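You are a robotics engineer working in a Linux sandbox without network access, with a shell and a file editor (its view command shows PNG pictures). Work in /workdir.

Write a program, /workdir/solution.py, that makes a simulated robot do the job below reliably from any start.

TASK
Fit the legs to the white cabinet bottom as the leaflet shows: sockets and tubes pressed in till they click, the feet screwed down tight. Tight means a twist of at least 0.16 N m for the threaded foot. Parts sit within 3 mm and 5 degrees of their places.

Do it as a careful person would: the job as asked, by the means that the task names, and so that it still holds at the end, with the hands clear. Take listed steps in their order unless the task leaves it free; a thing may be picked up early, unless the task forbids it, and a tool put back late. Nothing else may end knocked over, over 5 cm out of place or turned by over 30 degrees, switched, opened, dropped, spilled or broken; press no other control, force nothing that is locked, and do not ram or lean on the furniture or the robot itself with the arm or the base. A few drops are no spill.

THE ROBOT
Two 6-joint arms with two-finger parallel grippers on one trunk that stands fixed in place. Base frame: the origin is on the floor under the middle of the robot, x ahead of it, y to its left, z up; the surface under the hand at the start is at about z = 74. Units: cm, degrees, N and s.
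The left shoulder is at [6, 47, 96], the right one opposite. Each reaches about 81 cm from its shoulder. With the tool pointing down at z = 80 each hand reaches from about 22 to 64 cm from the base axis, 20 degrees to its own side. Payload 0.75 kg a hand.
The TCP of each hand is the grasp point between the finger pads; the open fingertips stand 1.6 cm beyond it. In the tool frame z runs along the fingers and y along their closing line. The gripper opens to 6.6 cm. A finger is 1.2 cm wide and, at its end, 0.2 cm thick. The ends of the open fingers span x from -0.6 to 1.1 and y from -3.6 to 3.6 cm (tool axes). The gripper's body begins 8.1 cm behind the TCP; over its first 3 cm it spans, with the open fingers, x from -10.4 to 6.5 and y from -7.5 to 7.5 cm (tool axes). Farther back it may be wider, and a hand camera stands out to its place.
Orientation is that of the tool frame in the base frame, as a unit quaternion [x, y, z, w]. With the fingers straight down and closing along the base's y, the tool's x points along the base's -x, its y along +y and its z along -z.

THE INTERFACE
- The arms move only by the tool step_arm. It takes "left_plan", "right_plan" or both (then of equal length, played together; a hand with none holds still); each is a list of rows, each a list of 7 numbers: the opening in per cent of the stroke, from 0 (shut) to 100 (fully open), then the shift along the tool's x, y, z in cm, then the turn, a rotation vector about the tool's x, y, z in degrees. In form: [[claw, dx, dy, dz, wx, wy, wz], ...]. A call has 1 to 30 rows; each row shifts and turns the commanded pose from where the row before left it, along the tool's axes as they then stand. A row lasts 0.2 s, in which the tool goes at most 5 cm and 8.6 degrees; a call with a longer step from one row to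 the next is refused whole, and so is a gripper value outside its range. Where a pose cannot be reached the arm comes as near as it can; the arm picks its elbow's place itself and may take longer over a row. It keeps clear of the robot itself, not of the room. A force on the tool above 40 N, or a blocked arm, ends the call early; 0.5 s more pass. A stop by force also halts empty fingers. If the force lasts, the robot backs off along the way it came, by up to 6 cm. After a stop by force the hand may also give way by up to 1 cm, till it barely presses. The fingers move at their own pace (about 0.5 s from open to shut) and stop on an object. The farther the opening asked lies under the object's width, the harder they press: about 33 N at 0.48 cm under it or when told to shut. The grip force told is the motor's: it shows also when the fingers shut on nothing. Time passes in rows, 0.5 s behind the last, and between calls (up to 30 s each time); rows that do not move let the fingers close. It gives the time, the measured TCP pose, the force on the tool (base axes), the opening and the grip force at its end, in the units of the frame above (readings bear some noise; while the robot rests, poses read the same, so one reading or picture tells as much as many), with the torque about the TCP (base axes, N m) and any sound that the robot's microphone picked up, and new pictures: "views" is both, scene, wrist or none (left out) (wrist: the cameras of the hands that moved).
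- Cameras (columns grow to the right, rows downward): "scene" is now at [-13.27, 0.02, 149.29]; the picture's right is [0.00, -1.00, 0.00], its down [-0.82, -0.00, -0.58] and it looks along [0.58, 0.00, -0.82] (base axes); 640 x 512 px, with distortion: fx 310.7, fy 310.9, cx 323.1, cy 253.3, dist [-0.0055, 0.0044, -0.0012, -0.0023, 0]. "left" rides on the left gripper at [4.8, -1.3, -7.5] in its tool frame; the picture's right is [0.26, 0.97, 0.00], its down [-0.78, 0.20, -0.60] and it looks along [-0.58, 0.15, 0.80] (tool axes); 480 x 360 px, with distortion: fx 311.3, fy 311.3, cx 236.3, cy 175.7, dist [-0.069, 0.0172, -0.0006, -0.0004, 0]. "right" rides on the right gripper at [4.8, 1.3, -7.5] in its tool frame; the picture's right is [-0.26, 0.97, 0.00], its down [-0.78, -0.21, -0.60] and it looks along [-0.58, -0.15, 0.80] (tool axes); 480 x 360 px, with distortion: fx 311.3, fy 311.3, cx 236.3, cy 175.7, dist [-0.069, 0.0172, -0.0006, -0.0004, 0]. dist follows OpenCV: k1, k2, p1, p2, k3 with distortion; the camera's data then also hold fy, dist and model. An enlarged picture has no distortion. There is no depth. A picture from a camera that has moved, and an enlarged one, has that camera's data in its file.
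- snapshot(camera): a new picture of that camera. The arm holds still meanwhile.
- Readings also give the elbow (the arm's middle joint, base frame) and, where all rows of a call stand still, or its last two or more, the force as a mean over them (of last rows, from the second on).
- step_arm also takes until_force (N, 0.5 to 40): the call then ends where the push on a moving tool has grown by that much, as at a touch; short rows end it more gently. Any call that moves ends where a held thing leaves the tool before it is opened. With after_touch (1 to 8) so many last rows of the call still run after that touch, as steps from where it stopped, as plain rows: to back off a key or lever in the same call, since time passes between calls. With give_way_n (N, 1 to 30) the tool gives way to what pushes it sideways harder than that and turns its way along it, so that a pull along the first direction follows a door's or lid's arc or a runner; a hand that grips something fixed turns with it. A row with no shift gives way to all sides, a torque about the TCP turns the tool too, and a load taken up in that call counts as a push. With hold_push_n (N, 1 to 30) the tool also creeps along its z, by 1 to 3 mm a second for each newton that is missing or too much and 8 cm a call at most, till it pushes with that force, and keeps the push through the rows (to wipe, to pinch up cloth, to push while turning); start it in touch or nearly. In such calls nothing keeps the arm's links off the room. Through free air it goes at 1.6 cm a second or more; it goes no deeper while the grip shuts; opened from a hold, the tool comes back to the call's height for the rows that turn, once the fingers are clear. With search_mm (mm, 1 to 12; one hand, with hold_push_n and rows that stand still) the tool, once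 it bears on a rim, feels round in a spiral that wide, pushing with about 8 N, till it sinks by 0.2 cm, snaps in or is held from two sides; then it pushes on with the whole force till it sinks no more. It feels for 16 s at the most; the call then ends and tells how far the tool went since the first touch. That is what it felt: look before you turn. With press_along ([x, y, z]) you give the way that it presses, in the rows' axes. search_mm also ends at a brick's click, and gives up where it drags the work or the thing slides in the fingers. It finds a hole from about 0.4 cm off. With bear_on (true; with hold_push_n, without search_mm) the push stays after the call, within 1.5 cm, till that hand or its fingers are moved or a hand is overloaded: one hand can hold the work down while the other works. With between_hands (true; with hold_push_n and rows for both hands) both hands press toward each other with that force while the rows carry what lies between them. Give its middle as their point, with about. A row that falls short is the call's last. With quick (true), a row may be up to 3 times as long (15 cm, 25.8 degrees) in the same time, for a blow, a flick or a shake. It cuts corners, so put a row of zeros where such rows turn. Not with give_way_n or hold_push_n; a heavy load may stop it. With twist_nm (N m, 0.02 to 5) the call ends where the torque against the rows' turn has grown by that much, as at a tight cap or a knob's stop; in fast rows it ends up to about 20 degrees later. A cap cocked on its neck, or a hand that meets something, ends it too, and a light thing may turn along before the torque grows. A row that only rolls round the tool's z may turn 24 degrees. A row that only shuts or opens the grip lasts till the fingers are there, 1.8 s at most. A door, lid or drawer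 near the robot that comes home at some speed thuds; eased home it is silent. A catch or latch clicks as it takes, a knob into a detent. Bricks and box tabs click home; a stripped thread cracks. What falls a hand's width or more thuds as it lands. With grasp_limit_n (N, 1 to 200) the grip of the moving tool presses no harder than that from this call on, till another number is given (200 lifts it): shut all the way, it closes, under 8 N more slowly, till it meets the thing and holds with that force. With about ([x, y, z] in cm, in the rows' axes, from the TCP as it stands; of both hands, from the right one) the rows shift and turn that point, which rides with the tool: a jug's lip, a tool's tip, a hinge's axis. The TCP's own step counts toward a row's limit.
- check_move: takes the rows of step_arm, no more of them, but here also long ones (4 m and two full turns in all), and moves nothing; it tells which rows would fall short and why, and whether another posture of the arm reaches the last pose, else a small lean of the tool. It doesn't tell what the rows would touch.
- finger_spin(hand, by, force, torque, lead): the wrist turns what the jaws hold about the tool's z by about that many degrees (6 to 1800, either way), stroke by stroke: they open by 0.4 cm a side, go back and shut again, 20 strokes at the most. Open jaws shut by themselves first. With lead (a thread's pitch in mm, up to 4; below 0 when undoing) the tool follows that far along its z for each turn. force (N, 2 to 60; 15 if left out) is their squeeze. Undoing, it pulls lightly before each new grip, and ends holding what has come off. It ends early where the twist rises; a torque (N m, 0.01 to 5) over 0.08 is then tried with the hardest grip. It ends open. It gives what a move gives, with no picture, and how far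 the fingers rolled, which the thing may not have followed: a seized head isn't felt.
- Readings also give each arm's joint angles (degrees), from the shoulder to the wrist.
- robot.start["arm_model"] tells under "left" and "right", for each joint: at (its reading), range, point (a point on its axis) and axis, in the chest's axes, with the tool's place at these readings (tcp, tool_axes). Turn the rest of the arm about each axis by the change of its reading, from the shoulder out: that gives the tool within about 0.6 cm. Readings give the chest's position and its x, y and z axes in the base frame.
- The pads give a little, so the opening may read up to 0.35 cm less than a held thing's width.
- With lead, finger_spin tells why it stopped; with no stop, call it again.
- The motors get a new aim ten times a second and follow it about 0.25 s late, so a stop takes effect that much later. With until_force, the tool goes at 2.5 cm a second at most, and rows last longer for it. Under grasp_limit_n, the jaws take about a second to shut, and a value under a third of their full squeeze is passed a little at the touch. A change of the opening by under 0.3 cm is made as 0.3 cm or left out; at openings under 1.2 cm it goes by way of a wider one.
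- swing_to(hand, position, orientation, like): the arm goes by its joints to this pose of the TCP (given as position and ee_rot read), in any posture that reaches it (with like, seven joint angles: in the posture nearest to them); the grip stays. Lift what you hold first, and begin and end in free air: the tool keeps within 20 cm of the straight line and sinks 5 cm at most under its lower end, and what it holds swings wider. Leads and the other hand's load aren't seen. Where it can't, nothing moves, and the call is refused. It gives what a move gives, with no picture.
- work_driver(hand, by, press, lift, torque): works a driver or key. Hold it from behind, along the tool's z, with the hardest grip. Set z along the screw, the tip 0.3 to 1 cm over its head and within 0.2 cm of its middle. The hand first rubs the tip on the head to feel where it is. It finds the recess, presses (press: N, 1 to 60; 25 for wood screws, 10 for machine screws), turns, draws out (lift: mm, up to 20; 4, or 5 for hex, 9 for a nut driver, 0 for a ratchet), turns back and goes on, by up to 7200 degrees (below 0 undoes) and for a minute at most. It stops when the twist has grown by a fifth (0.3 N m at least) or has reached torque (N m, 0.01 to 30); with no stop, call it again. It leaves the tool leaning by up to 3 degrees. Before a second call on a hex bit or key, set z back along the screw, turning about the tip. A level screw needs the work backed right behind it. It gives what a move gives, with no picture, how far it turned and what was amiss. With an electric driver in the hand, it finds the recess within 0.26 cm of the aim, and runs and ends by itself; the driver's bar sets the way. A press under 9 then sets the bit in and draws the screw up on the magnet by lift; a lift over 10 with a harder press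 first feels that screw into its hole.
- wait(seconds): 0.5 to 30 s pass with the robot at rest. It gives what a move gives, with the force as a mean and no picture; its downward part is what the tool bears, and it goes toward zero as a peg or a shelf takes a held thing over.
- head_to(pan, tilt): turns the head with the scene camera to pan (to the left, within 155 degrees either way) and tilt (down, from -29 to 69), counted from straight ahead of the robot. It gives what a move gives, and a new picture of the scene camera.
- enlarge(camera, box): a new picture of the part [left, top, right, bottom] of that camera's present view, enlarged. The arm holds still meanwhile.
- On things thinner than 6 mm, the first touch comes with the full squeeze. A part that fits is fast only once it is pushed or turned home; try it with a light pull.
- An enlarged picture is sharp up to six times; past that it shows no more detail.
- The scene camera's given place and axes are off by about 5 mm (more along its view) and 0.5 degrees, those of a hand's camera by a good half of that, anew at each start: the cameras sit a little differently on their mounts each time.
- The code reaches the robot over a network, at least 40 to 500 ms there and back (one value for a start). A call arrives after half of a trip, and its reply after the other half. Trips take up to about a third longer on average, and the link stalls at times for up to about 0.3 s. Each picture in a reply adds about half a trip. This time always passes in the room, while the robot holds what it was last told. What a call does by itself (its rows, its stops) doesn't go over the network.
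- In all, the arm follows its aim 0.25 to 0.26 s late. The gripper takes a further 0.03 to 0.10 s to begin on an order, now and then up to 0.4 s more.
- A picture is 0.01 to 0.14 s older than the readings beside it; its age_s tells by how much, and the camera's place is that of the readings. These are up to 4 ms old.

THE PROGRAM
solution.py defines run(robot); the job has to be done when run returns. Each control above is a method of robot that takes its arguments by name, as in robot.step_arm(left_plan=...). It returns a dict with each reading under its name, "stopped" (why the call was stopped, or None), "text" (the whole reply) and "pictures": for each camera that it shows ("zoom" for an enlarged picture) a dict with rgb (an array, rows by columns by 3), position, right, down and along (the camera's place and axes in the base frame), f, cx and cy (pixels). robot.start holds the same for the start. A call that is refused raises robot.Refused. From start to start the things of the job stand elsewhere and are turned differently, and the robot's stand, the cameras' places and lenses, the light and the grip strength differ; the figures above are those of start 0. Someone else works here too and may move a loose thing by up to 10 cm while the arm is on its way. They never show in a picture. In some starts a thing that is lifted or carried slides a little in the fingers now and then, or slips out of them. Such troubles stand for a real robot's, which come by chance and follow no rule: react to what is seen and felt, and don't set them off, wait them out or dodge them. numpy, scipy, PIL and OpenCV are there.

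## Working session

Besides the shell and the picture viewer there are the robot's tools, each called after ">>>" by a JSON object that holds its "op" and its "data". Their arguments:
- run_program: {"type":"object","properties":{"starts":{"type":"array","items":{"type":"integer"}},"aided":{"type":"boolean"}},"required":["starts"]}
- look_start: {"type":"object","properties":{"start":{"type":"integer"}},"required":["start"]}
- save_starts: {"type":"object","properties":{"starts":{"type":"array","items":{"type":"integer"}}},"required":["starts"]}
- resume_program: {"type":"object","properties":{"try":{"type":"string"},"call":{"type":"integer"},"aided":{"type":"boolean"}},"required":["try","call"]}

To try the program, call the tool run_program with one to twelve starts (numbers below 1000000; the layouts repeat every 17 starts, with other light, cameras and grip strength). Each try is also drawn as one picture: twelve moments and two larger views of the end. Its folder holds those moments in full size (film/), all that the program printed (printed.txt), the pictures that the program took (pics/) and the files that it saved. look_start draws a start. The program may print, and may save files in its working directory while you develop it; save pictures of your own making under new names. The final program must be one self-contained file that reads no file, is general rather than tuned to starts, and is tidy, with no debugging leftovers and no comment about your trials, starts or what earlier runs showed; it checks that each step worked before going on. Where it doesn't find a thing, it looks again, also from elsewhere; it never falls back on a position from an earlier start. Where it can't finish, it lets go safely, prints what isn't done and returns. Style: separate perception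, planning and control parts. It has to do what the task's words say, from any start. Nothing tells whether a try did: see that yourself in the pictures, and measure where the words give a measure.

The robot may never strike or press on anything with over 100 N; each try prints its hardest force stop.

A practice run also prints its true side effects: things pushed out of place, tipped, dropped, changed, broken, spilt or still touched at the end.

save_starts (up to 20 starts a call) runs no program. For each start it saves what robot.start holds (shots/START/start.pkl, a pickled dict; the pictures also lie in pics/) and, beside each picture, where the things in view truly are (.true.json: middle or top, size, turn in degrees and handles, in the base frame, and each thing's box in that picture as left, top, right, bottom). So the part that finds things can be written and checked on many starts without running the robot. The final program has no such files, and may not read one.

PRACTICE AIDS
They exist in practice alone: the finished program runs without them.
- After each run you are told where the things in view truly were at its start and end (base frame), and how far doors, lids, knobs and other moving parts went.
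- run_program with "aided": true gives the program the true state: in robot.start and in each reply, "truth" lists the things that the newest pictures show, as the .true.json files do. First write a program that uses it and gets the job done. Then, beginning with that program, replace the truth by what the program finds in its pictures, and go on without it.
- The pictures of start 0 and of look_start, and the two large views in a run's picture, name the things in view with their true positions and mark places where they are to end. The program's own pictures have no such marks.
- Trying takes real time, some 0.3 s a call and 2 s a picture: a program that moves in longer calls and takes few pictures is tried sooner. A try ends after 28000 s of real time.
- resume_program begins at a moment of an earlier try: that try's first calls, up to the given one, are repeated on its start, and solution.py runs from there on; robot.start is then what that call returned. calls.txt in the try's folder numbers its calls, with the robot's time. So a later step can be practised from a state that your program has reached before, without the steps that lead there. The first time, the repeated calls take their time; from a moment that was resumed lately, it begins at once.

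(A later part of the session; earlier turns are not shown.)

```bash
cd /workdir && cat src/39_eyes* src/38_wrist* src/17_hand* src/30_calib*
```

```text
class Eyes:
    """Takes pictures, and keeps the world up to date with what they show."""

    def __init__(self, robot):
        self.robot, self.world = robot, None
        self.error = np.zeros(6)        # of the scene camera's told pose
        self.boxes = []
        self.doubted = []               # parts that a closer look did not bear out

    # ---- the scene camera

    def turn_head(self, tilt):
        view = Picture.of(self.robot.head_to(pan=0, tilt=tilt)["pictures"]["scene"])
        top, bottom = view.project([(82, 0, TABLE), (16, 0, TABLE)])[:, 1]
        left, right = view.project([(30, 66, TABLE), (30, -66, TABLE)])[:, 0].clip(0, view.size[0] - 1)
        width = 1.25 * (bottom - top)
        self.boxes = [[int(u), int(top), int(u + width), int(bottom)] for u in np.linspace(left, right - width, 3)]

    def tiles(self):
        return [Picture.of(self.robot.enlarge(camera="scene", box=box)["pictures"]["zoom"]) for box in self.boxes]

    def overview(self, tiles):
        return Overview([Picture(t.rgb, t.focal, t.centre, nudge(t.camera, self.error)) for t in tiles])

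    def first_look(self):
        """Finds the table and what stands on it; None if the panel does not show."""
        for tilt in (52, 48, 56):
            self.turn_head(tilt)
            tiles, self.error = self.tiles(), np.zeros(6)
            for refining in (True, True, False):
                overview = self.overview(tiles)
                panel, boards = overview.panel(), overview.boards()
                if panel and refining:
                    self.error += camera_error(overview.picture, [panel] + boards)
            if panel:
                self.world = World(overview.table([panel] + boards), overview.leaflet(panel), panel, boards, panel.pose)
                self.note_parts(overview)
                return self.world
        return None

    def survey(self, parts=True):
        """Looks at the table again; False if the panel does not show."""
        overview = self.overview(self.tiles())
        world = self.world
        panel = overview.again(world.panel, TABLE + PANEL_THICKNESS, overview.white, world.fitted() + world.placed())
        if panel is None:
            return False
        world.panel_seen(panel)
        if parts:
            world.boards = [overview.again(b, TABLE + BOARD_THICKNESS, overview.brown) or b for b in world.boards]
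            world.leaflet = overview.leaflet(panel) or world.leaflet
            self.note_parts(overview)
        return True

    def note_parts(self, overview, kept=(), least=0.3):
        """Takes the loose parts that this overview shows, beside those that are kept."""
        world = self.world
        finder = PartFinder(overview, world.slabs, world.leaflet + world.fitted() + world.placed() + list(kept),
                            world.table)
        found = finder.find([] if kept else world.parts)

        def belief(thing):
            return finder.scores[thing] - 0.3 * sum(
                other.kind is thing.kind and length(other.middle - thing.middle) < 1.5 for other in self.doubted)

        found = list(kept) + sorted((thing for thing in found if belief(thing) > least), key=belief, reverse=True)
        world.parts = [p for kind in KINDS for p in [p for p in found if p.kind is kind][:world.missing(kind)]]
        trace("survey", parts=[(p.kind.name, p.pose, finder.scores.get(p)) for p in found], panel=world.panel.pose)  #DEV

    # ---- the hands' cameras

    def calibrate(self, arm):
        """Teaches the arm where its camera truly stands now; False if the picture does not tell."""
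        picture, world = arm.look(), self.world
        screens = fingers(arm.gap, arm.tool) + world.parts + world.fitted()
        camera, fit = camera_pose(picture, world.slabs, screens, 1 if len(arm.cal.views) > 2 else 4)
        say(f"   view {fit.score:.2f} n {fit.count} miss {offset(picture.camera, camera)}")  #DEV
        if fit.score > 0.45:
            arm.cal.learn(arm.q, camera, fit.information)
        return fit.score > 0.45

    def scan(self, arm):
        """Adds the loose parts that this hand's camera shows."""
        picture = tidied(arm.look(), fingers(arm.gap, arm.tool), self.world)
        self.note_parts(Overview([picture]), self.world.parts, 0.8)

    def part(self, arm, expected):
        """The loose part under the hand, as it truly lies; None if it is not there."""
        world = self.world
        screens = fingers(arm.gap, arm.tool) + [t for t in world.things(expected)
                                                if t.distance(expected.middle) < 8]
        picture = arm.look()
        seen, score = find_part(picture, expected, screens)
        for kind in KINDS if score < 0.55 else ():
            other, better = find_part(picture, kind.at(expected.middle, expected.pose), screens)
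            if better > max(score + 0.1, 0.55) and len(world.loose(kind)) < world.missing(kind):
                seen, score = other, better
        trace("part", picture, [seen], screens, expected=expected.pose, kind=expected.kind.name)  #DEV
        say(f"   part {score:.2f} at {seen.middle} tilt {seen.tilt:.0f} off {seen.middle - expected.middle}")  #DEV
        if score < 0.45 or length(seen.middle - expected.middle) > 3:
            self.doubted.append(expected)
            return None
        world.parts[world.parts.index(expected)] = seen
        return seen

    def load(self, arm, picture):
        """Notes how the part lies in the hand; False if it does not show there."""
        expected = part(arm.load.kind, arm.tool @ arm.load.pose)
        seen, score = find_held(picture, expected, arm.tool, fingers(arm.gap, arm.tool))
        trace("held", picture, [seen], fingers(arm.gap, arm.tool), expected=expected.pose, kind=seen.kind.name)  #DEV
        say(f"   held {score:.2f} gap {arm.gap} moved {offset(arm.load.pose, inverse(arm.tool) @ seen.pose)}")  #DEV
        if score > 0.35:
            arm.load = part(seen.kind, inverse(arm.tool) @ seen.pose)
        return score > 0.35

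    def panel(self, arm, picture, site, lately=False):
        """Notes where the panel lies as this hand sees it, which it may have done lately; False if it does not show."""
        world = self.world
        screens = fingers(arm.gap, arm.tool) + world.parts + world.placed() + ([arm.carried] if arm.load else [])
        things, centre = [world.panel] + world.fitted(), apply(world.panel.pose, (*site, 0))
        motion, score = find_panel(picture, things, centre, screens, search=not lately)
        if lately and score < 0.6:
            motion, score = max([(motion, score + 0.03), find_panel(picture, things, centre, screens, search=True)],
                                key=lambda pair: pair[1])
        say(f"   panel {score:.2f} moved {offset(world.seat(site, SOCKET), motion @ world.seat(site, SOCKET))}")  #DEV
        trace("panel", picture, [Thing(t.shape, motion @ t.pose, t.kind) for t in things], screens)  #DEV
        if score > 0.5:
            world.panel = Thing(PANEL, motion @ world.panel.pose)
        return score > 0.5

    def height(self, arm, picture, site, kind):
        """How high over its seat the part at this site stands; None if it does not stand there."""
        seat, screens = self.world.seat(site, kind), fingers(arm.gap, arm.tool)
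        fits = [fit_thing(picture, part(kind, seat @ shift(0, 0, z)), [0.06, 0.06, 0.4, 2, 2, 2], screens)
                for z in (0, kind.play / 2, kind.play, kind.entry)]
        seen, score = max(fits, key=lambda pair: pair[1])
        miss = (inverse(seat) @ seen.pose)[:3, 3]
        trace("height", picture, [seen], screens)  #DEV
        say(f"   height {score:.2f} miss {miss} tilt {seen.tilt:.1f}")  #DEV
        return miss[2] if score > 0.42 and length(miss[:2]) < 0.5 and seen.tilt < 8 else None
# ======================================================================================
# Perception: the hand's camera
# ======================================================================================


def slid(picture, thing, screens, radius):
    """The thing shifted level to where its edges match best, and that match."""
    d, match = sight_of(picture, thing, lambda x: x, screens, 9.0).slide(np.zeros(6), radius, 10)
    return thing.moved(np.r_[picture.ground(picture.project(thing.middle) + d, thing.middle[2]) - thing.middle,
                             0, 0, 0]), match


def fit_thing(picture, thing, doubt, screens, reaches=(14, 8, 5, 3, 2)):
    sight = sight_of(picture, thing, lambda x: x, screens)
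    fit = fit_edges([sight], doubt, reaches=reaches)
    support = sight.support(fit.x, 1.6)
    return thing.moved(fit.x), support.sum() / (len(support) + 25)


def find_part(picture, expected, screens):
    """The part that lies about where one is expected, in whatever attitude, and how well it matches."""
    kind = expected.kind
    guesses = sorted((slid(picture, kind.at(expected.middle, attitude), [], 30) for attitude in kind.attitudes),
                     key=lambda pair: -pair[1])
    guesses = [(expected, 0.05), (slid(picture, expected, screens, 40)[0], 0.04)] + [(t, 0) for t, _ in guesses[:6]]
    fits = [(*fit_thing(picture, guess, [0.5] * 3 + [9] * 3, screens), favour) for guess, favour in guesses]
    return max(fits, key=lambda entry: entry[1] + entry[2])[:2]


def find_held(picture, expected, tool, screens):
    """The part between the fingers, which may have slid or swung there, and how well it matches."""
    axes = np.kron(np.eye(2), tool[:3, :3])
    doubt = axes @ np.diag(np.array([0.3, 0.12, 0.3, 2.5, 6, 4]) ** 2) @ axes.T
    best = fit_thing(picture, expected, doubt, screens, (20, 12, 7, 4, 2.5))
    if best[1] < 0.6:
        pivot = tool @ shift(PINCH)
        guesses = [part(expected.kind, pivot @ shift(x, 0, z) @ turn("y", swing) @ inverse(pivot) @ expected.pose)
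                   for x, z in ((0, 0), (0, 0.6), (0.4, 0), (-0.4, 0), (0, -0.5)) for swing in (0, -12, 12, -26, 26)]
        fits = [fit_thing(picture, guess, doubt, screens, (16, 9, 5, 2.5)) for guess in guesses]
        best = max([(best[0], best[1] + 0.03)] + fits, key=lambda pair: pair[1])
    return best


def find_panel(picture, things, centre, screens, search):
    """The shift (4 x 4) that lays the panel and the parts on it on the picture, and how well they match."""
    about, to_camera = shift(centre), inverse(picture.camera)

    def motion(x):
        return nudge(about, x) @ inverse(about)

    def sight(thing):
        others = [(s.shape, to_camera @ s.pose) for s in screens + things[1:] if s is not thing]
        return Sight(picture, thing.shape, lambda x: to_camera @ motion(x) @ thing.pose, others)

    sights = [sight(thing) for thing in things]
    sights = [s for s in sights if len(s.samples(np.zeros(6))[0]) > 10]
    if not sights:
        return np.eye(4), 0.0
    doubt = [0.8, 0.8, 0.25, 0.5, 0.5, 3.0] if search else [0.15, 0.15, 0.1, 0.2, 0.2, 0.6]
    best = fit_edges(sights, doubt, reaches=(20, 12, 7, 4, 2.5) if search else (8, 4, 2.5))
    if search and best.score < 0.6:
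        starts = [(x, y, 0, 0, 0, a) for x in (-0.9, 0, 0.9) for y in (-0.9, 0, 0.9) for a in (-4, 0, 4)]
        starts.sort(key=lambda x: -np.concatenate([s.support(np.array(x), 7.0) for s in sights]).mean())
        best = max([best] + [fit_edges(sights, doubt, x, (20, 12, 7, 4, 2.5)) for x in starts[:5]],
                   key=lambda fit: fit.score)
    return motion(best.x), best.score


def camera_pose(picture, slabs, screens, doubt):
    """Where the camera truly stands, as told by the slabs in its picture: the pose and its fit."""
    to_camera = inverse(picture.camera)
    screens = [(s.shape, to_camera @ s.pose) for s in screens]
    sights = [Sight(picture, s.shape, lambda x, s=s: inverse(nudge(picture.camera, x)) @ s.pose, screens, 4.0)
              for s in slabs]
    chief = max(sights, key=lambda s: len(s.samples(np.zeros(6))[0]) * (2 if s.shape is PANEL else 1))
    fits = []
    for roll in (0, -doubt, doubt) if doubt > 1 else (0,):
        x = np.r_[0, 0, 0, picture.camera[:3, 2] * roll]
        d = chief.slide(x, int(12 * doubt), 6)[0]
        x[3:] += 0.9 * picture.camera[:3, :3] @ np.degrees([d[1], -d[0], 0]) / picture.focal[0]
        fits.append(fit_edges(sights, [1, 1, 1, 4, 4, 4], x, reaches=(16, 10, 5, 3, 2)))
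    fit = max(fits, key=lambda f: f.score)
    return nudge(picture.camera, fit.x), fit


def tidied(picture, hand, world):
    """The picture with its rim and the fingers painted over in the table's colour."""
    rows, columns = np.indices(picture.rgb.shape[:2])
    blind = cv2.dilate(picture.silhouette(hand).astype(np.uint8), np.ones((21, 21))) > 0
    blind |= ~picture.inside(np.stack([columns, rows], -1), 4)
    bare = world.table.inside(picture.ground(np.stack([columns, rows], -1), TABLE)) > 1
    bare &= ~blind & ~picture.silhouette(world.things())
    picture.rgb[blind] = np.median(picture.rgb[bare if bare.any() else ~blind], axis=0)
    return picture
# ======================================================================================
# The hand (tool frame, cm)
# ======================================================================================

STROKE = 6.6
PINCH = np.array([0.2, 0.0, 0.7])       # where a part's axis is held between the pads

# A finger's sections: z, least and greatest x, and how far its two faces lie outside the gap.
FINGER = np.array([(1.55, -0.35, 0.85, 0.0, 0.18), (-1.0, -1.25, 1.35, 0.05, 1.33), (-3.5, -2.15, 1.9, 0.45, 2.45),
                   (-4.8, -2.7, 2.8, 0.6, 2.8), (-7.0, -2.7, 2.8, 0.6, 2.8)])

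# Balls that hold the rail, the camera, the motor's housing and the wrist, with room to spare: x, y, z, radius.
BODY = np.array([(x, y, -8.7, 2.3) for x in (-2.0, 1.4) for y in (-6.2, -3, 0, 3, 6.2)]
                + [(4.9, y, -8.1, 2.1) for y in (-1.3, 1.3)] + [(3.5, 0, -11, 3.2)]
                + [(x, 0, z, 3.2) for x in (-5.5, -9.0) for z in (-11.2, -13)]
                + [(0, 0, z, 4.8) for z in (-13, -16.5, -20)])

# The robot's deck and shoulders (base frame), from which its arms keep away by themselves, with room to spare.
ROBOT = [Thing(Shape([solid]), np.eye(4)) for solid in (
    Block.box((-30, 19), (-80, 80), (0, 86)), Round(13, 0, 102, at=(6, 47)), Round(13, 0, 102, at=(6, -47)))]


def finger_points(gap, side, heights):
    sections = np.array([np.interp(heights, FINGER[::-1, 0], column[::-1]) for column in FINGER.T]).T
    return np.array([(x, side * (gap / 2 + y), z) for z, low, high, inner, outer in sections
                     for x in (low, (low + high) / 2, high) for y in (inner, outer)])


def fingers(gap, tool):
    return [Thing(Shape([Block(finger_points(gap, side, FINGER[:, 0]))]), tool) for side in (-1, 1)]


@cache
def hand_balls(gap):
    points = np.vstack([finger_points(gap, side, (1.55, 0.9, 0.2, -0.7, -1.9, -3.3, -4.8, -6.5)) for side in (-1, 1)])
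    return np.vstack([np.c_[points, np.zeros(len(points))], BODY])


def room(poses, balls, things, floor=TABLE, within=3.0):
    """For each pose, the least distance of the balls that ride on it from the table and the things."""
    points = apply(poses, balls[:, :3]).reshape(-1, 3)
    radii = np.resize(balls[:, 3], len(points))
    gaps = points[:, 2] - floor - radii
    low, high = (points - radii[:, None] - within).T.copy(), (points + radii[:, None] + within).T.copy()
    for thing in things:
        least, most = thing.corners.min(0), thing.corners.max(0)
        near = np.flatnonzero((low[1] < most[1]) & (high[1] > least[1]) & (low[2] < most[2])
                              & (low[0] < most[0]) & (high[0] > least[0]))
        gaps[near] = np.minimum(gaps[near], thing.distance(points[near]) - radii[near])
    return gaps.reshape(poses.shape[:-2] + (len(balls),)).min(-1).clip(max=within)


class Calibration:
    """How an arm and its camera truly stand, as against what the motors tell.

    Unknowns: six joint offsets, shift and tilt of the arm's foot, shift and turn of the camera on its mount.
    """

    DOUBT = np.array([1, 0.5, 0.5, 3, 3, 3] + [0.9, 0.9, 0.4, 0.3, 0.3] + [0.35] * 6)

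    def __init__(self, kinematics, mount):
        self.kin, self.told_mount = kinematics, mount
        self.forget()

    def forget(self):
        self.x, self.views = np.zeros(len(self.DOUBT)), []

    def foot(self, x=None):
        x = self.x if x is None else x
        return shift(self.kin.shoulder + x[6:9]) @ pose(spin([x[9], x[10], 0])) @ shift(-self.kin.shoulder)

    def mount(self, x=None):
        return nudge(self.told_mount, (self.x if x is None else x)[11:17])

    def tool(self, q, x=None):
        x = self.x if x is None else x
        return self.foot(x) @ self.kin.tool(q + x[:6])

    def camera(self, q, x=None):
        return self.tool(q, x) @ self.mount(x)

    def joints(self, T):
        return self.kin.joints(inverse(self.foot()) @ T) - self.x[:6]

    def learn(self, q, camera, information):
        """Takes in one more true pose of the camera."""
        spread = np.linalg.inv(information + 1e-3 * np.eye(6)) + np.diag([0.03] * 3 + [0.06] * 3) ** 2
        self.views.append((q, camera, np.linalg.cholesky(np.linalg.inv(spread)).T))

        def misses(x):
            return np.concatenate([w @ offset(self.camera(q, x), T) for q, T, w in self.views] + [x / self.DOUBT])

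        self.x = least_squares(misses, self.x, loss="soft_l1", x_scale=self.DOUBT, max_nfev=25).x
```

>>> {"op": "run_program", "data": {"starts": [17,18,19,20], "aided": true}}

```text
start 17: the program ran to its end; ended at 1653 s after 870 calls; force stops 3, the hardest at 46 N; side effects: legs foot0 is still touched; picture: runs/022_start17/film.png
truly, at the start (base frame, cm): drilled cabinet bottom middle [51.0, 0.0, 74.9], turned -90.0 degrees; leg socket middle [50.4, 44.3, 76.6], turned -75.0 degrees; leg socket middle [50.5, 25.9, 77.4], turned -90.0 degrees; leg socket middle [63.3, 44.5, 76.0], turned -16.0 degrees; leg socket middle [49.6, 17.8, 75.8], turned 26.0 degrees; leg tube middle [59.5, 35.5, 78.9], turned -90.0 degrees; leg tube middle [59.4, -24.9, 78.9], turned -88.0 degrees; leg tube middle [59.5, 26.5, 78.9], turned -90.0 degrees; leg tube middle [51.9, -16.0, 75.8], turned 93.0 degrees; threaded foot middle [50.4, -24.6, 76.6], turned -88.0 degrees; threaded foot middle [46.9, -42.9, 75.5], turned 140.0 degrees; threaded foot middle [41.9, -24.8, 76.6], turned -88.0 degrees; threaded foot middle [55.4, -42.3, 75.5], turned 112.0 degrees; foot board middle [51.1, -29.6, 75.3], turned -88.0 degrees; socket board middle [51.0, 31.0, 75.3], turned -90.0 degrees
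truly, at the end (base frame, cm): drilled cabinet bottom middle [43.5, -0.3, 74.9], turned -86.0 degrees; leg socket middle [51.9, -8.7, 76.6], turned 94.0 degrees; leg socket middle [35.1, 8.1, 76.6], turned -86.0 degrees; leg socket middle [50.6, 9.2, 76.6], turned 94.0 degrees; leg socket middle [36.4, -9.9, 76.6], turned -86.0 degrees; leg tube middle [50.6, 9.2, 80.3], turned -115.0 degrees; leg tube middle [51.9, -8.7, 80.3], turned -39.0 degrees; leg tube middle [36.4, -9.9, 80.3], turned -132.0 degrees; leg tube middle [35.1, 8.1, 80.3], turned -116.0 degrees; threaded foot middle [50.9, 9.1, 88.9], turned 48.0 degrees; threaded foot middle [51.9, -8.7, 84.3], turned -25.0 degrees; threaded foot middle [41.9, -24.8, 76.6], turned -88.0 degrees; threaded foot middle [50.2, 8.7, 85.8], turned 145.0 degrees; socket board middle [51.0, 31.0, 75.3], turned -90.0 degrees; leaflet middle [80.4, 13.5, 87.3], turned -103.0 degrees; foot board middle [51.1, -29.6, 75.3], turned -88.0 degrees
socket 1 is fast
socket 2 is fast
the panel is not where it was seen
socket 3 is fast
socket 4 is fast
tube 1 is fast
tube 2 is fast
no grasp was found for the tube
tube 3 is fast
tube 4 is fast
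foot 1 is fast
the foot is not in its tube
the foot is not in its place
the foot does not get tight
the panel is not where it was seen
the foot is not in its place
the left arm was stopped: stopped in row 19 (left hand): the force on the tool passed its limit at 46 N (the readings are from after the stop); the commanded pose is now the measured one
the left arm was stopped: stopped in row 19 (left hand): the force on the tool passed its limit at 42 N (the readings are from after the stop); the commanded pose is now the measured one
too many setbacks
real 2739 sim 1652.6

start 18: the program ran to its end; ended at 1933 s after 872 calls; force stops 0; side effects: none; picture: runs/022_start18/film.png
truly, at the start (base frame, cm): drilled cabinet bottom middle [46.0, -5.0, 74.9], turned -90.0 degrees; leg socket middle [40.8, 32.0, 77.4], turned -93.0 degrees; leg socket middle [52.5, 40.9, 75.8], turned 130.0 degrees; leg socket middle [32.4, 32.5, 77.4], turned -93.0 degrees; leg socket middle [31.8, 22.3, 77.4], turned -93.0 degrees; leg tube middle [54.9, 13.3, 75.8], turned -13.0 degrees; leg tube middle [62.8, -23.7, 75.8], turned 48.0 degrees; leg tube middle [36.4, 14.2, 75.8], turned -72.0 degrees; leg tube middle [46.3, -22.8, 75.8], turned 116.0 degrees; threaded foot middle [45.5, -30.9, 76.6], turned -90.0 degrees; threaded foot middle [56.5, -49.0, 75.5], turned -88.0 degrees; threaded foot middle [37.0, -30.9, 76.6], turned -90.0 degrees; threaded foot middle [37.7, -48.9, 75.8], turned -9.0 degrees; foot board middle [46.0, -36.0, 75.3], turned -90.0 degrees; socket board middle [41.1, 26.9, 75.3], turned -93.0 degrees; leaflet middle [76.5, 6.0, 87.3], turned -79.0 degrees
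truly, at the end (base frame, cm): drilled cabinet bottom middle [44.7, -4.8, 74.9], turned -88.0 degrees; leg socket middle [36.6, 3.9, 76.6], turned -88.0 degrees; leg socket middle [37.2, -14.1, 76.6], turned 93.0 degrees; leg socket middle [52.8, -13.5, 76.6], turned -88.0 degrees; leg socket middle [52.1, 4.5, 76.6], turned -88.0 degrees; leg tube middle [52.1, 4.5, 80.3], turned -26.0 degrees; leg tube middle [36.6, 3.9, 80.3], turned -148.0 degrees; leg tube middle [37.2, -14.1, 80.3], turned -88.0 degrees; leg tube middle [52.8, -13.5, 80.3], turned -42.0 degrees; threaded foot middle [52.8, -13.5, 84.3], turned -72.0 degrees; threaded foot middle [52.1, 4.5, 84.3], turned -162.0 degrees; threaded foot middle [37.2, -14.1, 84.3], turned -73.0 degrees; threaded foot middle [36.6, 3.9, 84.3], turned 122.0 degrees; foot board middle [46.0, -36.0, 75.3], turned -90.0 degrees; socket board middle [41.1, 26.8, 75.3], turned -93.0 degrees
socket 1 is fast
socket 2 is fast
socket 3 is fast
socket 4 is fast
the tube's place was not found
tube 1 is fast
tube 2 is fast
tube 3 is fast
no grasp was found for the tube
no grasp was found for the tube
no grasp was found for the tube
tube 4 is fast
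foot 1 is fast
foot 2 is fast
foot 3 is fast
foot 4 is fast
all four legs are fitted
real 3071 sim 1931.9

start 19: the program ran to its end; ended at 1468 s after 796 calls; force stops 0; side effects: none; picture: runs/022_start19/film.png
truly, at the start (base frame, cm): drilled cabinet bottom middle [51.0, 10.0, 74.9], turned -90.0 degrees; leg socket middle [56.5, 55.9, 75.8], turned 65.0 degrees; leg socket middle [50.5, 35.9, 77.4], turned -90.0 degrees; leg socket middle [42.0, 46.1, 77.4], turned -90.0 degrees; leg socket middle [44.6, 54.2, 76.0], turned 6.0 degrees; leg tube middle [59.5, 45.5, 78.9], turned -90.0 degrees; leg tube middle [48.6, -8.1, 75.8], turned 0.0 degrees; leg tube middle [63.3, 28.2, 75.8], turned -14.0 degrees; leg tube middle [59.5, -25.5, 78.9], turned -90.0 degrees; threaded foot middle [51.9, -33.6, 75.5], turned 89.0 degrees; threaded foot middle [58.6, -34.3, 75.5], turned 173.0 degrees; threaded foot middle [60.0, -9.0, 75.8], turned -122.0 degrees; threaded foot middle [42.0, -26.1, 76.6], turned -90.0 degrees; foot board middle [51.0, -21.0, 75.3], turned -90.0 degrees; socket board middle [51.0, 41.0, 75.3], turned -90.0 degrees
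truly, at the end (base frame, cm): drilled cabinet bottom middle [49.8, 10.2, 74.9], turned -92.0 degrees; leg socket middle [57.9, 18.9, 76.6], turned -91.0 degrees; leg socket middle [57.3, 1.0, 76.6], turned -92.0 degrees; leg socket middle [42.3, 19.5, 76.6], turned -92.0 degrees; leg socket middle [41.7, 1.5, 76.6], turned -92.0 degrees; leg tube middle [57.3, 1.0, 80.3], turned -167.0 degrees; leg tube middle [42.3, 19.5, 80.3], turned 30.0 degrees; leg tube middle [57.9, 18.9, 80.3], turned -132.0 degrees; leg tube middle [41.7, 1.5, 80.3], turned -17.0 degrees; threaded foot middle [41.7, 1.5, 84.3], turned 88.0 degrees; threaded foot middle [57.3, 1.0, 84.3], turned 170.0 degrees; threaded foot middle [42.3, 19.5, 84.3], turned -107.0 degrees; threaded foot middle [57.9, 18.9, 84.3], turned -47.0 degrees; socket board middle [51.0, 41.0, 75.3], turned -90.0 degrees
socket 1 is fast
socket 2 is fast
socket 3 is fast
socket 4 is fast
tube 1 is fast
tube 2 is fast
tube 3 is fast
tube 4 is fast
foot 1 is fast
foot 2 is fast
foot 3 is fast
foot 4 is fast
all four legs are fitted
real 2468 sim 1467.3

start 20: the program ran to its end; ended at 1589 s after 773 calls; force stops 1, the hardest at 40 N; side effects: none; picture: runs/022_start20/film.png
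truly, at the start (base frame, cm): drilled cabinet bottom middle [43.7, 1.6, 74.9], turned 1.0 degrees; leg socket middle [59.8, 22.9, 75.8], turned 23.0 degrees; leg socket middle [50.4, 21.7, 75.8], turned -162.0 degrees; leg socket middle [51.9, 51.1, 75.8], turned -78.0 degrees; leg socket middle [35.6, 21.5, 75.8], turned 45.0 degrees; leg tube middle [55.6, 41.0, 78.9], turned -88.0 degrees; leg tube middle [56.0, -22.6, 78.9], turned -91.0 degrees; leg tube middle [58.6, 48.3, 75.8], turned -104.0 degrees; leg tube middle [54.9, -39.3, 75.8], turned 177.0 degrees; threaded foot middle [47.0, -21.9, 76.6], turned -91.0 degrees; threaded foot middle [33.0, -40.0, 75.8], turned 163.0 degrees; threaded foot middle [41.5, -14.0, 75.8], turned -91.0 degrees; threaded foot middle [42.5, -39.0, 75.8], turned -84.0 degrees; foot board middle [47.4, -27.0, 75.3], turned -91.0 degrees; socket board middle [47.3, 36.2, 75.3], turned -88.0 degrees
truly, at the end (base frame, cm): drilled cabinet bottom middle [42.4, 2.7, 74.9], turned -1.0 degrees; leg socket middle [33.3, -5.0, 76.6], turned 179.0 degrees; leg socket middle [51.3, -5.3, 76.6], turned 179.0 degrees; leg socket middle [51.6, 10.3, 76.6], turned 178.0 degrees; leg socket middle [33.6, 10.6, 76.6], turned -1.0 degrees; leg tube middle [51.6, 10.3, 80.3], turned -133.0 degrees; leg tube middle [51.3, -5.3, 80.3], turned 44.0 degrees; leg tube middle [33.3, -5.0, 80.3], turned 180.0 degrees; leg tube middle [33.6, 10.6, 80.3], turned -65.0 degrees; threaded foot middle [33.3, -5.0, 84.3], turned -62.0 degrees; threaded foot middle [51.6, 10.3, 84.3], turned -57.0 degrees; threaded foot middle [33.6, 10.6, 84.3], turned -64.0 degrees; threaded foot middle [51.3, -5.3, 84.3], turned 149.0 degrees; socket board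 middle [47.3, 36.2, 75.3], turned -88.0 degrees
socket 1 is fast
socket 2 is fast
socket 3 is fast
socket 4 is fast
tube 1 is fast
tube 2 is fast
tube 3 is fast
tube 4 is fast
foot 1 is fast
the foot cannot be put in as it is held
foot 2 is fast
foot 3 is fast
foot 4 is fast
all four legs are fitted
real 2621 sim 1588.4
```

```bash
cd /workdir && grep -n "foot" runs/022_start17/dev.txt | head -40; sed -n '/foot 1 is fast/,$p' runs/022_start17/dev.txt | cut -c1-190 | head -220
```

```text
277: 423    689 foot at [ 47.65 -42.87  75.5 ] tilt 0 to (-9.0, -7.8) by right cost 1.1
351: 537    935 ## foot 1 is fast
353: 544    943 foot at [ 56.15 -42.23  75.5 ] tilt 0 to (9.0, -7.8) by right cost 8.1
362: 566    980 foot at [44.23  0.26 77.31] tilt 1 to (9.0, -7.8) by left cost 0.7
392: 610   1052 ## the foot is not in its tube
396: 619   1070 ## the foot is not in its place
398: 624   1077 foot at [46.6   4.27 77.41] tilt 6 to (9.0, -7.8) by left cost 0.7
468: 740   1396 ## the foot does not get tight
475: 754   1428 ## the foot is not in its place
477: 759   1435 foot at [ 50.96 -24.45  76.7 ] tilt 0 to (9.0, -7.8) by right cost 10.2
486: 780   1473 foot at [42.17  0.36 77.31] tilt 1 to (9.0, -7.8) by left cost 0.7
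537: 845   1602 foot at [44.09  8.01 77.3 ] tilt 0 to (9.0, -7.8) by left cost 0.7
 537    935 ## foot 1 is fast
 544    943    slab 1.73 moved [-0.11  0.04  0.12  0.06  0.41 -0.15]
 544    943 foot at [ 56.15 -42.23  75.5 ] tilt 0 to (9.0, -7.8) by right cost 8.1
 546    950    part 0.67 at [ 56.03 -42.26  75.63] tilt 2 off [-0.12 -0.03  0.13]
 546    950    pick cost 8.2 lean 12 roll [0. 0. 0.] opening 6.6
 548    953    at grasp [-0.05 -0.04  0.03  0.22 -0.11  0.09] F [2.8 0.8 3.6]
 551    956    held 0.63 gap 4.85 moved [-0.11  0.02 -0.01 -1.4  -6.02 -0.79]
 551    956    place [44.   0.  77.3] cost 8.0
 555    965    held 0.62 gap 4.85 moved [-0.04  0.01  0.03 -0.12 -1.8  -0.06]
 557    968    put [-0.02  0.12  0.17  0.05 -0.21  0.13] F [2.9 4.3 8.2]
 566    980    slab 1.68 moved [-0. -0.  0.  0.  0. -0.]
 566    980 foot at [44.23  0.26 77.31] tilt 1 to (9.0, -7.8) by left cost 0.7
 569    990    part 0.66 at [44.14  0.3  77.38] tilt 2 off [-0.09  0.04  0.06]
 569    990    pick cost 0.8 lean 11 roll [0. 0. 0.] opening 6.6
 571    994    at grasp [-0.19  0.02 -0.06  0.2  -0.02 -0.12] F [-10.4  11.4   3.5]
 574    998    held 0.67 gap 4.79 moved [ 0.04  0.05 -0.11 -1.09 -0.27 -0.48]
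 578   1003    held 0.67 gap 4.79 moved [-0.02  0.    0.02 -0.12 -0.42 -0.05]
 578   1003    panel 0.70 moved [-0.06  0.01 -0.01 -0.06  0.1  -0.08]
 578   1003    place (9.0, -7.8) cost 0.5
 580   1005    held 0.60 gap 4.79 moved [ 0.01  0.    0.01 -1.9  -1.61 -0.99]
 580   1005    panel 0.76 moved [-0.01  0.02  0.01 -0.01  0.01  0.07]
 581   1007      down [-0.16  0.04  2.  ] bias [ 0.09 -0.02  0.14]
 582   1008      down [-0.07  0.1   1.86] bias [ 0.14 -0.08  0.12]
 583   1009      down [-0.11 -0.09  1.69] bias [ 0.2  -0.03  0.14]
 584   1010      down [ 0.17 -0.25  1.75] bias [0.1  0.12 0.05]
 585   1010      down [-0.11  0.12  1.29] bias [0.16 0.05 0.2 ]
 585   1010    near [-0.11  0.12  1.29]
 586   1012    probe [ 0.11 -0.1   1.27] F [-3.6  2.   2.7]
 586   1012    in [ 0.11 -0.1   1.27] F [-3.6  2.   2.7]
 593   1023    panel 0.83 moved [ 0.12 -0.07  0.01 -0.01 -0.03 -0.35]
 593   1023    height 0.70 miss [ 0.04 -0.04  1.13] tilt 0.1
 596   1030    ! None stopped in row 4 (left hand): the torque grew by the amount asked; the commanded pose is now the measured one
 596   1030    turn 0 miss [-0.13  0.25 -0.45  0.12  0.23 98.29] torque [-0.12 -0.07 -0.1 ] F [-0.5  0.4  0.1]
 596   1030    stroke 0 total 40
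 598   1033    tighten gone 2.70 torque [0.19 0.12 0.04]
 599   1034    tighten gone 2.72 torque [0.2  0.14 0.06]
 600   1035    tighten gone 2.58 torque [0.21 0.1  0.05]
 601   1036    tighten gone 2.57 torque [0.17 0.11 0.04]
 602   1038    tighten gone 2.60 torque [0.16 0.15 0.04]
 603   1039    tighten gone 2.52 torque [ 0.01 -0.03  0.01]
 608   1045    panel 0.78 moved [-0.13  0.13  0.04 -0.   -0.02  0.14]
 610   1052 ## the foot is not in its tube
 616   1058    slab 1.68 moved [ 0.1  -0.06 -0.07  0.07 -0.07  0.5 ]
 619   1070    panel 0.81 moved [-0.06  0.05 -0.02 -0.    0.02 -0.15]
 619   1070    height 0.20 miss [-0.04 -0.02  1.35] tilt 0.9
 619   1070 ## the foot is not in its place
 624   1077    slab 1.68 moved [ 0.08 -0.07  0.02  0.   -0.02  0.14]
 624   1077 foot at [46.6   4.27 77.41] tilt 6 to (9.0, -7.8) by left cost 0.7
 627   1087    part 0.65 at [47.66  4.32 76.26] tilt 6 off [ 1.06  0.05 -1.16]
 627   1087    pick cost 2.9 lean 7 roll [0. 0. 0.] opening 6.6
 629   1090    at grasp [ 0.08  0.    0.08  0.    0.02 -0.03] F [-13.2  13.    1.2]
 632   1094    held 0.62 gap 4.85 moved [-0.12  0.03  0.29  0.11 -2.49  0.06]
 635   1098    held 0.66 gap 4.85 moved [ 0.02  0.03 -0.06 -1.16  0.35 -0.64]
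 635   1098    panel 0.71 moved [-0.07  0.02 -0.02 -0.04  0.03 -0.02]
 635   1098    place (9.0, -7.8) cost 0.6
 637   1101    held 0.66 gap 4.85 moved [ 0.03  0.01 -0.02 -0.61  1.   -0.33]
 637   1101    panel 0.68 moved [-0.    0.01  0.03 -0.01  0.02 -0.01]
 638   1102      down [-0.02  0.02  2.21] bias [ 0.01 -0.01  0.03]
 639   1103      down [-0.02  0.02  1.81] bias [ 0.03 -0.02  0.05]
 640   1103      down [-0.02 -0.06  1.53] bias [0.04 0.02 0.1 ]
 640   1103    near [-0.02 -0.06  1.53]
 641   1104    probe [ 0.02 -0.05  0.99] F [ 2.9 -1.9  4. ]
 641   1104    in [ 0.02 -0.05  0.99] F [ 2.9 -1.9  4. ]
 646   1113    panel 0.81 moved [ 0.02  0.04 -0.02  0.01 -0.04 -0.12]
 646   1113    height 0.62 miss [ 0.13 -0.06  0.13] tilt 2.0
 649   1123    turn 0 miss [-0.08 -0.04  0.18  0.05 -0.16  0.18] torque [ 0.17  0.06 -0.01] F [-7.2  5.9  1. ]
 650   1125    turn 20 miss [-0.09  0.   -0.06  0.11  0.22  0.17] torque [-0.06 -0.17  0.03] F [-17.7  12.1  -1.7]
 650   1125    stroke 165 total 165
 653   1133    panel 0.74 moved [ 0.02 -0.02  0.    0.02  0.04  0.02]
 656   1142    turn 0 miss [-0.14 -0.03  0.04  0.07  0.    0.27] torque [-0.06 -0.17  0.02] F [-15.2  12.1   0. ]
 657   1144    turn 20 miss [-0.09  0.01  0.05  0.12 -0.15  0.04] torque [-0.06 -0.18  0.04] F [-17.4  13.   -0.2]
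 657   1144    stroke 165 total 330
 660   1152    panel 0.77 moved [-0.01  0.02  0.    0.01  0.01 -0.03]
 663   1164    turn 0 miss [-0.21  0.07 -0.08 -0.02  0.17  0.29] torque [-0.08 -0.19  0.03] F [-15.2  11.1  -0.8]
 664   1167    turn 20 miss [-0.27  0.03 -0.09 -0.05 -0.02 -0.01] torque [-0.04 -0.05  0.06] F [-15.1  10.9   0.1]
 664   1167    stroke 165 total 495
 667   1175    panel 0.74 moved [ 0.03 -0.01  0.01 -0.   -0.03 -0.01]
 670   1185    turn 0 miss [-0.28  0.09 -0.01  0.08 -0.08  0.04] torque [0.21 0.15 0.03] F [-2.4  1.5  2. ]
 671   1188    turn 20 miss [-0.33  0.17  0.   -0.02  0.04  0.28] torque [-0.05 -0.19  0.01] F [-16.7  11.6  -1.1]
 671   1188    stroke 165 total 660
 674   1195    panel 0.75 moved [-0.04 -0.01 -0.01 -0.   -0.01 -0.04]
 677   1206    turn 0 miss [-0.39  0.07 -0.08 -0.09  0.3   0.12] torque [-0.02 -0.14  0.03] F [-11.6   7.8   0. ]
 678   1210    turn 20 miss [-0.44  0.09 -0.19  0.07  0.17  0.14] torque [-0.05 -0.21  0.07] F [-18.2  12.9   0.1]
 678   1210    stroke 165 total 825
 681   1218    panel 0.71 moved [ 0.02  0.03 -0.01  0.01  0.03  0.02]
 684   1229    turn 0 miss [-0.54  0.04 -0.04  0.02  0.33  0.26] torque [-0.09 -0.17  0.03] F [-14.9  11.8  -0.9]
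 685   1232    turn 20 miss [-0.44  0.11 -0.12 -0.1   0.08  0.24] torque [-0.05 -0.09  0.03] F [-15.4  11.6  -0.6]
 685   1232    stroke 165 total 990
 688   1240    panel 0.78 moved [-0.01 -0.01 -0.01  0.   -0.01  0.02]
 691   1250    turn 0 miss [-0.55  0.03 -0.12  0.03  0.36  0.04] torque [-0.05 -0.16  0.03] F [-14.6  11.2   0.1]
 692   1253    turn 20 miss [-0.52  0.12 -0.16 -0.15  0.21  0.13] torque [ 0.11  0.13 -0.01] F [-2.9  1.1  1.4]
 692   1253    stroke 165 total 1155
 695   1261    panel 0.63 moved [-0.03 -0.01  0.02  0.02  0.01 -0.  ]
 698   1270    turn 0 miss [-0.54  0.08 -0.07 -0.11  0.23  0.16] torque [ 0.15  0.08 -0.01] F [-4.7  3.2  1. ]
 699   1273    turn 20 miss [-0.63  0.11 -0.15 -0.12  0.26  0.31] torque [-0.03 -0.2   0.05] F [-18.   12.4   0.5]
 699   1273    stroke 165 total 1320
 702   1282    panel 0.74 moved [ 0.02  0.01 -0.01 -0.   -0.03  0.  ]
 705   1292    turn 0 miss [-0.69  0.09 -0.19 -0.23  0.24  0.11] torque [-0.06 -0.16  0.  ] F [-12.9   9.9   0.2]
 706   1295    turn 20 miss [-0.65  0.25 -0.18  0.02 -0.03  0.3 ] torque [-0.05 -0.19  0.08] F [-16.6  12.1   0. ]
 706   1295    stroke 165 total 1485
 709   1303    panel 0.70 moved [ 0.03 -0.01  0.01  0.03 -0.02 -0.02]
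 712   1313    turn 0 miss [-0.72  0.15 -0.17 -0.01  0.1   0.07] torque [-0.1  -0.21  0.04] F [-13.6  11.1  -0.8]
 713   1316    turn 20 miss [-0.72  0.19 -0.22 -0.    0.2   0.33] torque [-0.08 -0.21 -0.01] F [-17.3  12.3  -0.7]
 713   1316    stroke 165 total 1650
 716   1324    panel 0.73 moved [-0.01 -0.   -0.01 -0.    0.    0.  ]
 719   1335    turn 0 miss [-0.7   0.12 -0.16 -0.08  0.32  0.05] torque [-0.06 -0.19  0.01] F [-14.1  12.   -1.6]
 720   1338    turn 20 miss [-0.67  0.31 -0.16 -0.08  0.07  0.31] torque [-0.03 -0.2   0.05] F [-16.1  13.1  -1.1]
 720   1338    stroke 165 total 1815
 723   1346    panel 0.71 moved [ 0.01 -0.01 -0.01 -0.01 -0.01  0.04]
 726   1357    turn 0 miss [-0.97  0.16 -0.31  0.14  0.17  0.13] torque [ 0.03 -0.05  0.01] F [-6.8  4.2 -0.8]
 727   1360    turn 20 miss [-0.5   0.61 -0.12  0.13  0.01  0.58] torque [0.12 0.02 0.03] F [-4.8  4.7  1.6]
 727   1360    stroke 165 total 1980
 730   1368    panel 0.76 moved [-0.02  0.03  0.02 -0.02 -0.02  0.03]
 733   1379    turn 0 miss [-0.93  0.19 -0.25  0.11  0.48  0.19] torque [-0.05 -0.19  0.03] F [-14.7  11.6  -1.1]
 734   1382    turn 20 miss [-0.73  0.41 -0.19  0.06 -0.1   0.57] torque [-0.1  -0.19  0.09] F [-15.5  12.2  -1.8]
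 734   1382    stroke 165 total 2145
 737   1391    panel 0.60 moved [-0.1   0.11 -0.01 -0.01  0.01  0.18]
 740   1396 ## the foot does not get tight
 745   1404    slab 1.73 moved [ 0.08 -0.11  0.03 -0.    0.03  0.26]
 747   1413    panel 0.50 moved [-0.03  0.08 -0.01 -0.   -0.1  -0.18]
 747   1413 ## the panel is not where it was seen
 752   1419    slab 1.73 moved [-0. -0.  0.  0.  0.  0.]
 754   1428    panel 0.53 moved [-0.02 -0.01  0.08  0.04  0.02  0.02]
 754   1428    height 0.29 miss [-0.05 -0.16  0.93] tilt 1.5
 754   1428 ## the foot is not in its place
 759   1435    slab 1.73 moved [ 0.01  0.02 -0.08 -0.04 -0.02 -0.02]
 759   1435 foot at [ 50.96 -24.45  76.7 ] tilt 0 to (9.0, -7.8) by right cost 10.2
 761   1444    part 0.68 at [ 50.92 -24.52  76.77] tilt 2 off [-0.03 -0.07  0.07]
 761   1444    pick cost 10.8 lean 11 roll [0. 0. 0.] opening 6.6
 763   1447    at grasp [ 0.02  0.07 -0.03  0.22  0.04 -0.12] F [3.  1.6 2.5]
 766   1450    held 0.63 gap 4.85 moved [ 0.02 -0.03  0.06  1.29 -1.06  0.65]
 766   1450    place [42.   0.  77.3] cost 8.0
 770   1459    held 0.64 gap 4.85 moved [ 0.07  0.03 -0.11  3.2  -1.66  1.71]
 772   1461    put [ 0.06  0.38  0.21  0.87 -0.48  0.11] F [-4.3 -4.7  5.2]
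 780   1473    slab 1.68 moved [ 0.  0.  0.  0.  0. -0.]
 780   1473 foot at [42.17  0.36 77.31] tilt 1 to (9.0, -7.8) by left cost 0.7
 783   1485    part 0.53 at [41.7   0.35 77.33] tilt 22 off [-0.47 -0.01  0.02]
 783   1485    pick cost 2.5 lean 7 roll [0. 0. 0.] opening 6.6
 786   1491    at grasp [-0.2   0.21 -0.51 -0.01  0.01 -0.09] F [ 2.2 -3.7  3.3]
 789   1495    held 0.55 gap 4.79 moved [ 0.53 -0.08 -0.57  3.42 22.3   0.1 ]
 793   1502    held 0.69 gap 4.79 moved [ 0.02  0.05 -0.01  3.89 -1.32 -0.34]
 793   1502    panel 0.72 moved [ 0.03 -0.06  0.02 -0.04 -0.04 -0.04]
 793   1502    place (9.0, -7.8) cost 0.3
 795   1504    held 0.68 gap 4.79 moved [-0.   -0.   -0.    0.24 -0.02 -0.01]
 795   1504    panel 0.69 moved [ 0.01  0.04 -0.07  0.07  0.02 -0.14]
 796   1506      down [-0.02 -0.6   4.65] bias [ 0.01  0.15 -0.15]
 797   1508      down [-0.06 -0.55  4.66] bias [ 0.05  0.3  -0.3 ]
 798   1510      down [ 0.01 -0.54  4.66] bias [ 0.04  0.45 -0.45]
 799   1512      down [ 0.04 -0.5   4.66] bias [ 0.01  0.6  -0.6 ]
 800   1514      down [ 0.   -0.35  4.68] bias [ 0.01  0.75 -0.75]
 801   1516      down [-0.01 -0.27  4.67] bias [ 0.02  0.9  -0.9 ]
 802   1518      down [-0.02 -0.21  4.69] bias [ 0.03  1.03 -1.05]
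 803   1521      down [-0.02 -0.15  4.67] bias [ 0.04  1.12 -1.2 ]
 804   1523      down [-0.02 -0.08  4.69] bias [ 0.06  1.16 -1.35]
 804   1523    near [-0.02 -0.08  4.69]
 805   1528    probe [ 0.31 -0.21  4.52] F [-4.7 -1.  30.8]
 807   1530    held 0.69 gap 4.72 moved [ 0.01 -0.06 -0.21  4.12  0.66 -0.18]
 807   1530    panel 0.64 moved [ 0.02 -0.04 -0.    0.02  0.01 -0.04]
 808   1533      down [0.11 0.57 4.67] bias [-0.01  1.01 -0.15]
 809   1534      down [0.1  0.63 4.69] bias [-0.07  0.86 -0.3 ]
 810   1536      down [0.14 0.6  4.68] bias [-0.15  0.71 -0.45]
 811   1538      down [0.14 0.61 4.67] bias [-0.24  0.56 -0.6 ]
 812   1540      down [0.18 0.55 4.67] bias [-0.34  0.41 -0.75]
 813   1542      down [0.18 0.51 4.67] bias [-0.45  0.26 -0.9 ]
 814   1545      down [0.22 0.42 4.68] bias [-0.58  0.11 -1.05]
 815   1547      down [0.28 0.36 4.69] bias [-0.73 -0.04 -1.2 ]
 816   1549      down [0.3  0.24 4.63] bias [-0.88 -0.18 -1.35]
 816   1549    near [0.3  0.24 4.63]
 817   1554    probe [ 0.51 -0.08  4.69] F [-0.7  6.9 38.7]
 819   1556    held 0.67 gap 4.69 moved [ 0.02 -0.03 -0.07  1.34  0.28 -0.08]
 819   1556    panel 0.62 moved [-0.    0.01  0.02  0.04  0.08  0.04]
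 820   1559      down [-0.21 -0.23  4.7 ] bias [-0.76 -0.04 -0.15]
 821   1560      down [-0.24 -0.23  4.68] bias [-0.61  0.09 -0.3 ]
 822   1562      down [-0.24 -0.2   4.68] bias [-0.47  0.21 -0.45]
 823   1564      down [-0.21 -0.19  4.67] bias [-0.34  0.33 -0.6 ]
 824   1566      down [-0.17 -0.2   4.68] bias [-0.24  0.44 -0.75]
 825   1568      down [-0.15 -0.2   4.65] bias [-0.15  0.56 -0.9 ]
 826   1571      down [-0.13 -0.2   4.66] bias [-0.07  0.68 -1.05]
 827   1573      down [-0.13 -0.19  4.66] bias [ 0.01  0.79 -1.2 ]
 828   1575      down [-0.13 -0.18  4.67] bias [ 0.09  0.9  -1.35]
 828   1575    near [ 0.02 -0.18  4.67]
 829   1580    ! None stopped in row 19 (left hand): the force on the tool passed its limit at 46 N (the readings are from after the stop); the commanded pose is now the measured one
 829   1580 ## the left arm was stopped: stopped in row 19 (left hand): the force on the tool passed its limit at 46 N (the readings are from after the stop); the commanded pose is now the m
 834   1587    held 0.64 gap 4.69 moved [ 0.   -0.   -0.01  0.13  0.15  0.01]
 836   1589    put [-0.   -0.06  0.04 -0.14  0.02  0.07] F [ 0.1 -0.7 10.7]
 845   1602    slab 1.68 moved [-0.05  0.06  0.04 -0.08 -0.07  0.23]
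 845   1602 foot at [44.09  8.01 77.3 ] tilt 0 to (9.0, -7.8) by left cost 0.7
 848   1613    part 0.64 at [44.02  7.99 77.36] tilt 2 off [-0.06 -0.03  0.06]
 848   1613    pick cost 0.8 lean 12 roll [0. 0. 0.] opening 6.6
 851   1617    at grasp [-0.08  0.04 -0.15 -0.34 -0.16  0.02] F [ 1.7 -1.   3. ]
 854   1621    held 0.62 gap 4.79 moved [ 0.01  0.03 -0.15  0.67 -4.77  0.37]
 858   1626    held 0.69 gap 4.79 moved [ 0.04 -0.   -0.04  0.24  3.76  0.17]
 858   1626    panel 0.70 moved [-0.07  0.01  0.   -0.08 -0.06  0.03]
 858   1626    place (9.0, -7.8) cost 0.5
 860   1629    held 0.63 gap 4.79 moved [ 0.05 -0.03 -0.04 -3.04 -2.23 -1.71]
 860   1629    panel 0.75 moved [ 0.04  0.02 -0.01  0.03  0.05 -0.05]
 861   1631      down [-0.06 -0.63  4.73] bias [ 0.04  0.15 -0.15]
 862   1632      down [ 0.03 -0.66  4.72] bias [ 0.02  0.3  -0.3 ]
 863   1634      down [ 0.   -0.57  4.72] bias [ 0.02  0.45 -0.45]
 864   1636      down [-0.   -0.54  4.71] bias [ 0.02  0.6  -0.6 ]
 865   1639      down [ 0.   -0.48  4.74] bias [ 0.02  0.75 -0.75]
 866   1641      down [-0.01 -0.39  4.7 ] bias [ 0.02  0.9  -0.9 ]
 867   1643      down [ 0.   -0.33  4.7 ] bias [ 0.02  1.05 -1.05]
 868   1646      down [ 0.   -0.24  4.72] bias [ 0.02  1.19 -1.2 ]
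 869   1648      down [-0.   -0.13  4.69] bias [ 0.02  1.27 -1.35]
 869   1648    near [-0.   -0.13  4.69]
 870   1653    ! None stopped in row 19 (left hand): the force on the tool passed its limit at 42 N (the readings are from after the stop); the commanded pose is now the measured one
 870   1653 ## the left arm was stopped: stopped in row 19 (left hand): the force on the tool passed its limit at 42 N (the readings are from after the stop); the commanded pose is now the m
 870   1653 ## too many setbacks
 870   1653 ## real 2739 sim 1652.6
```

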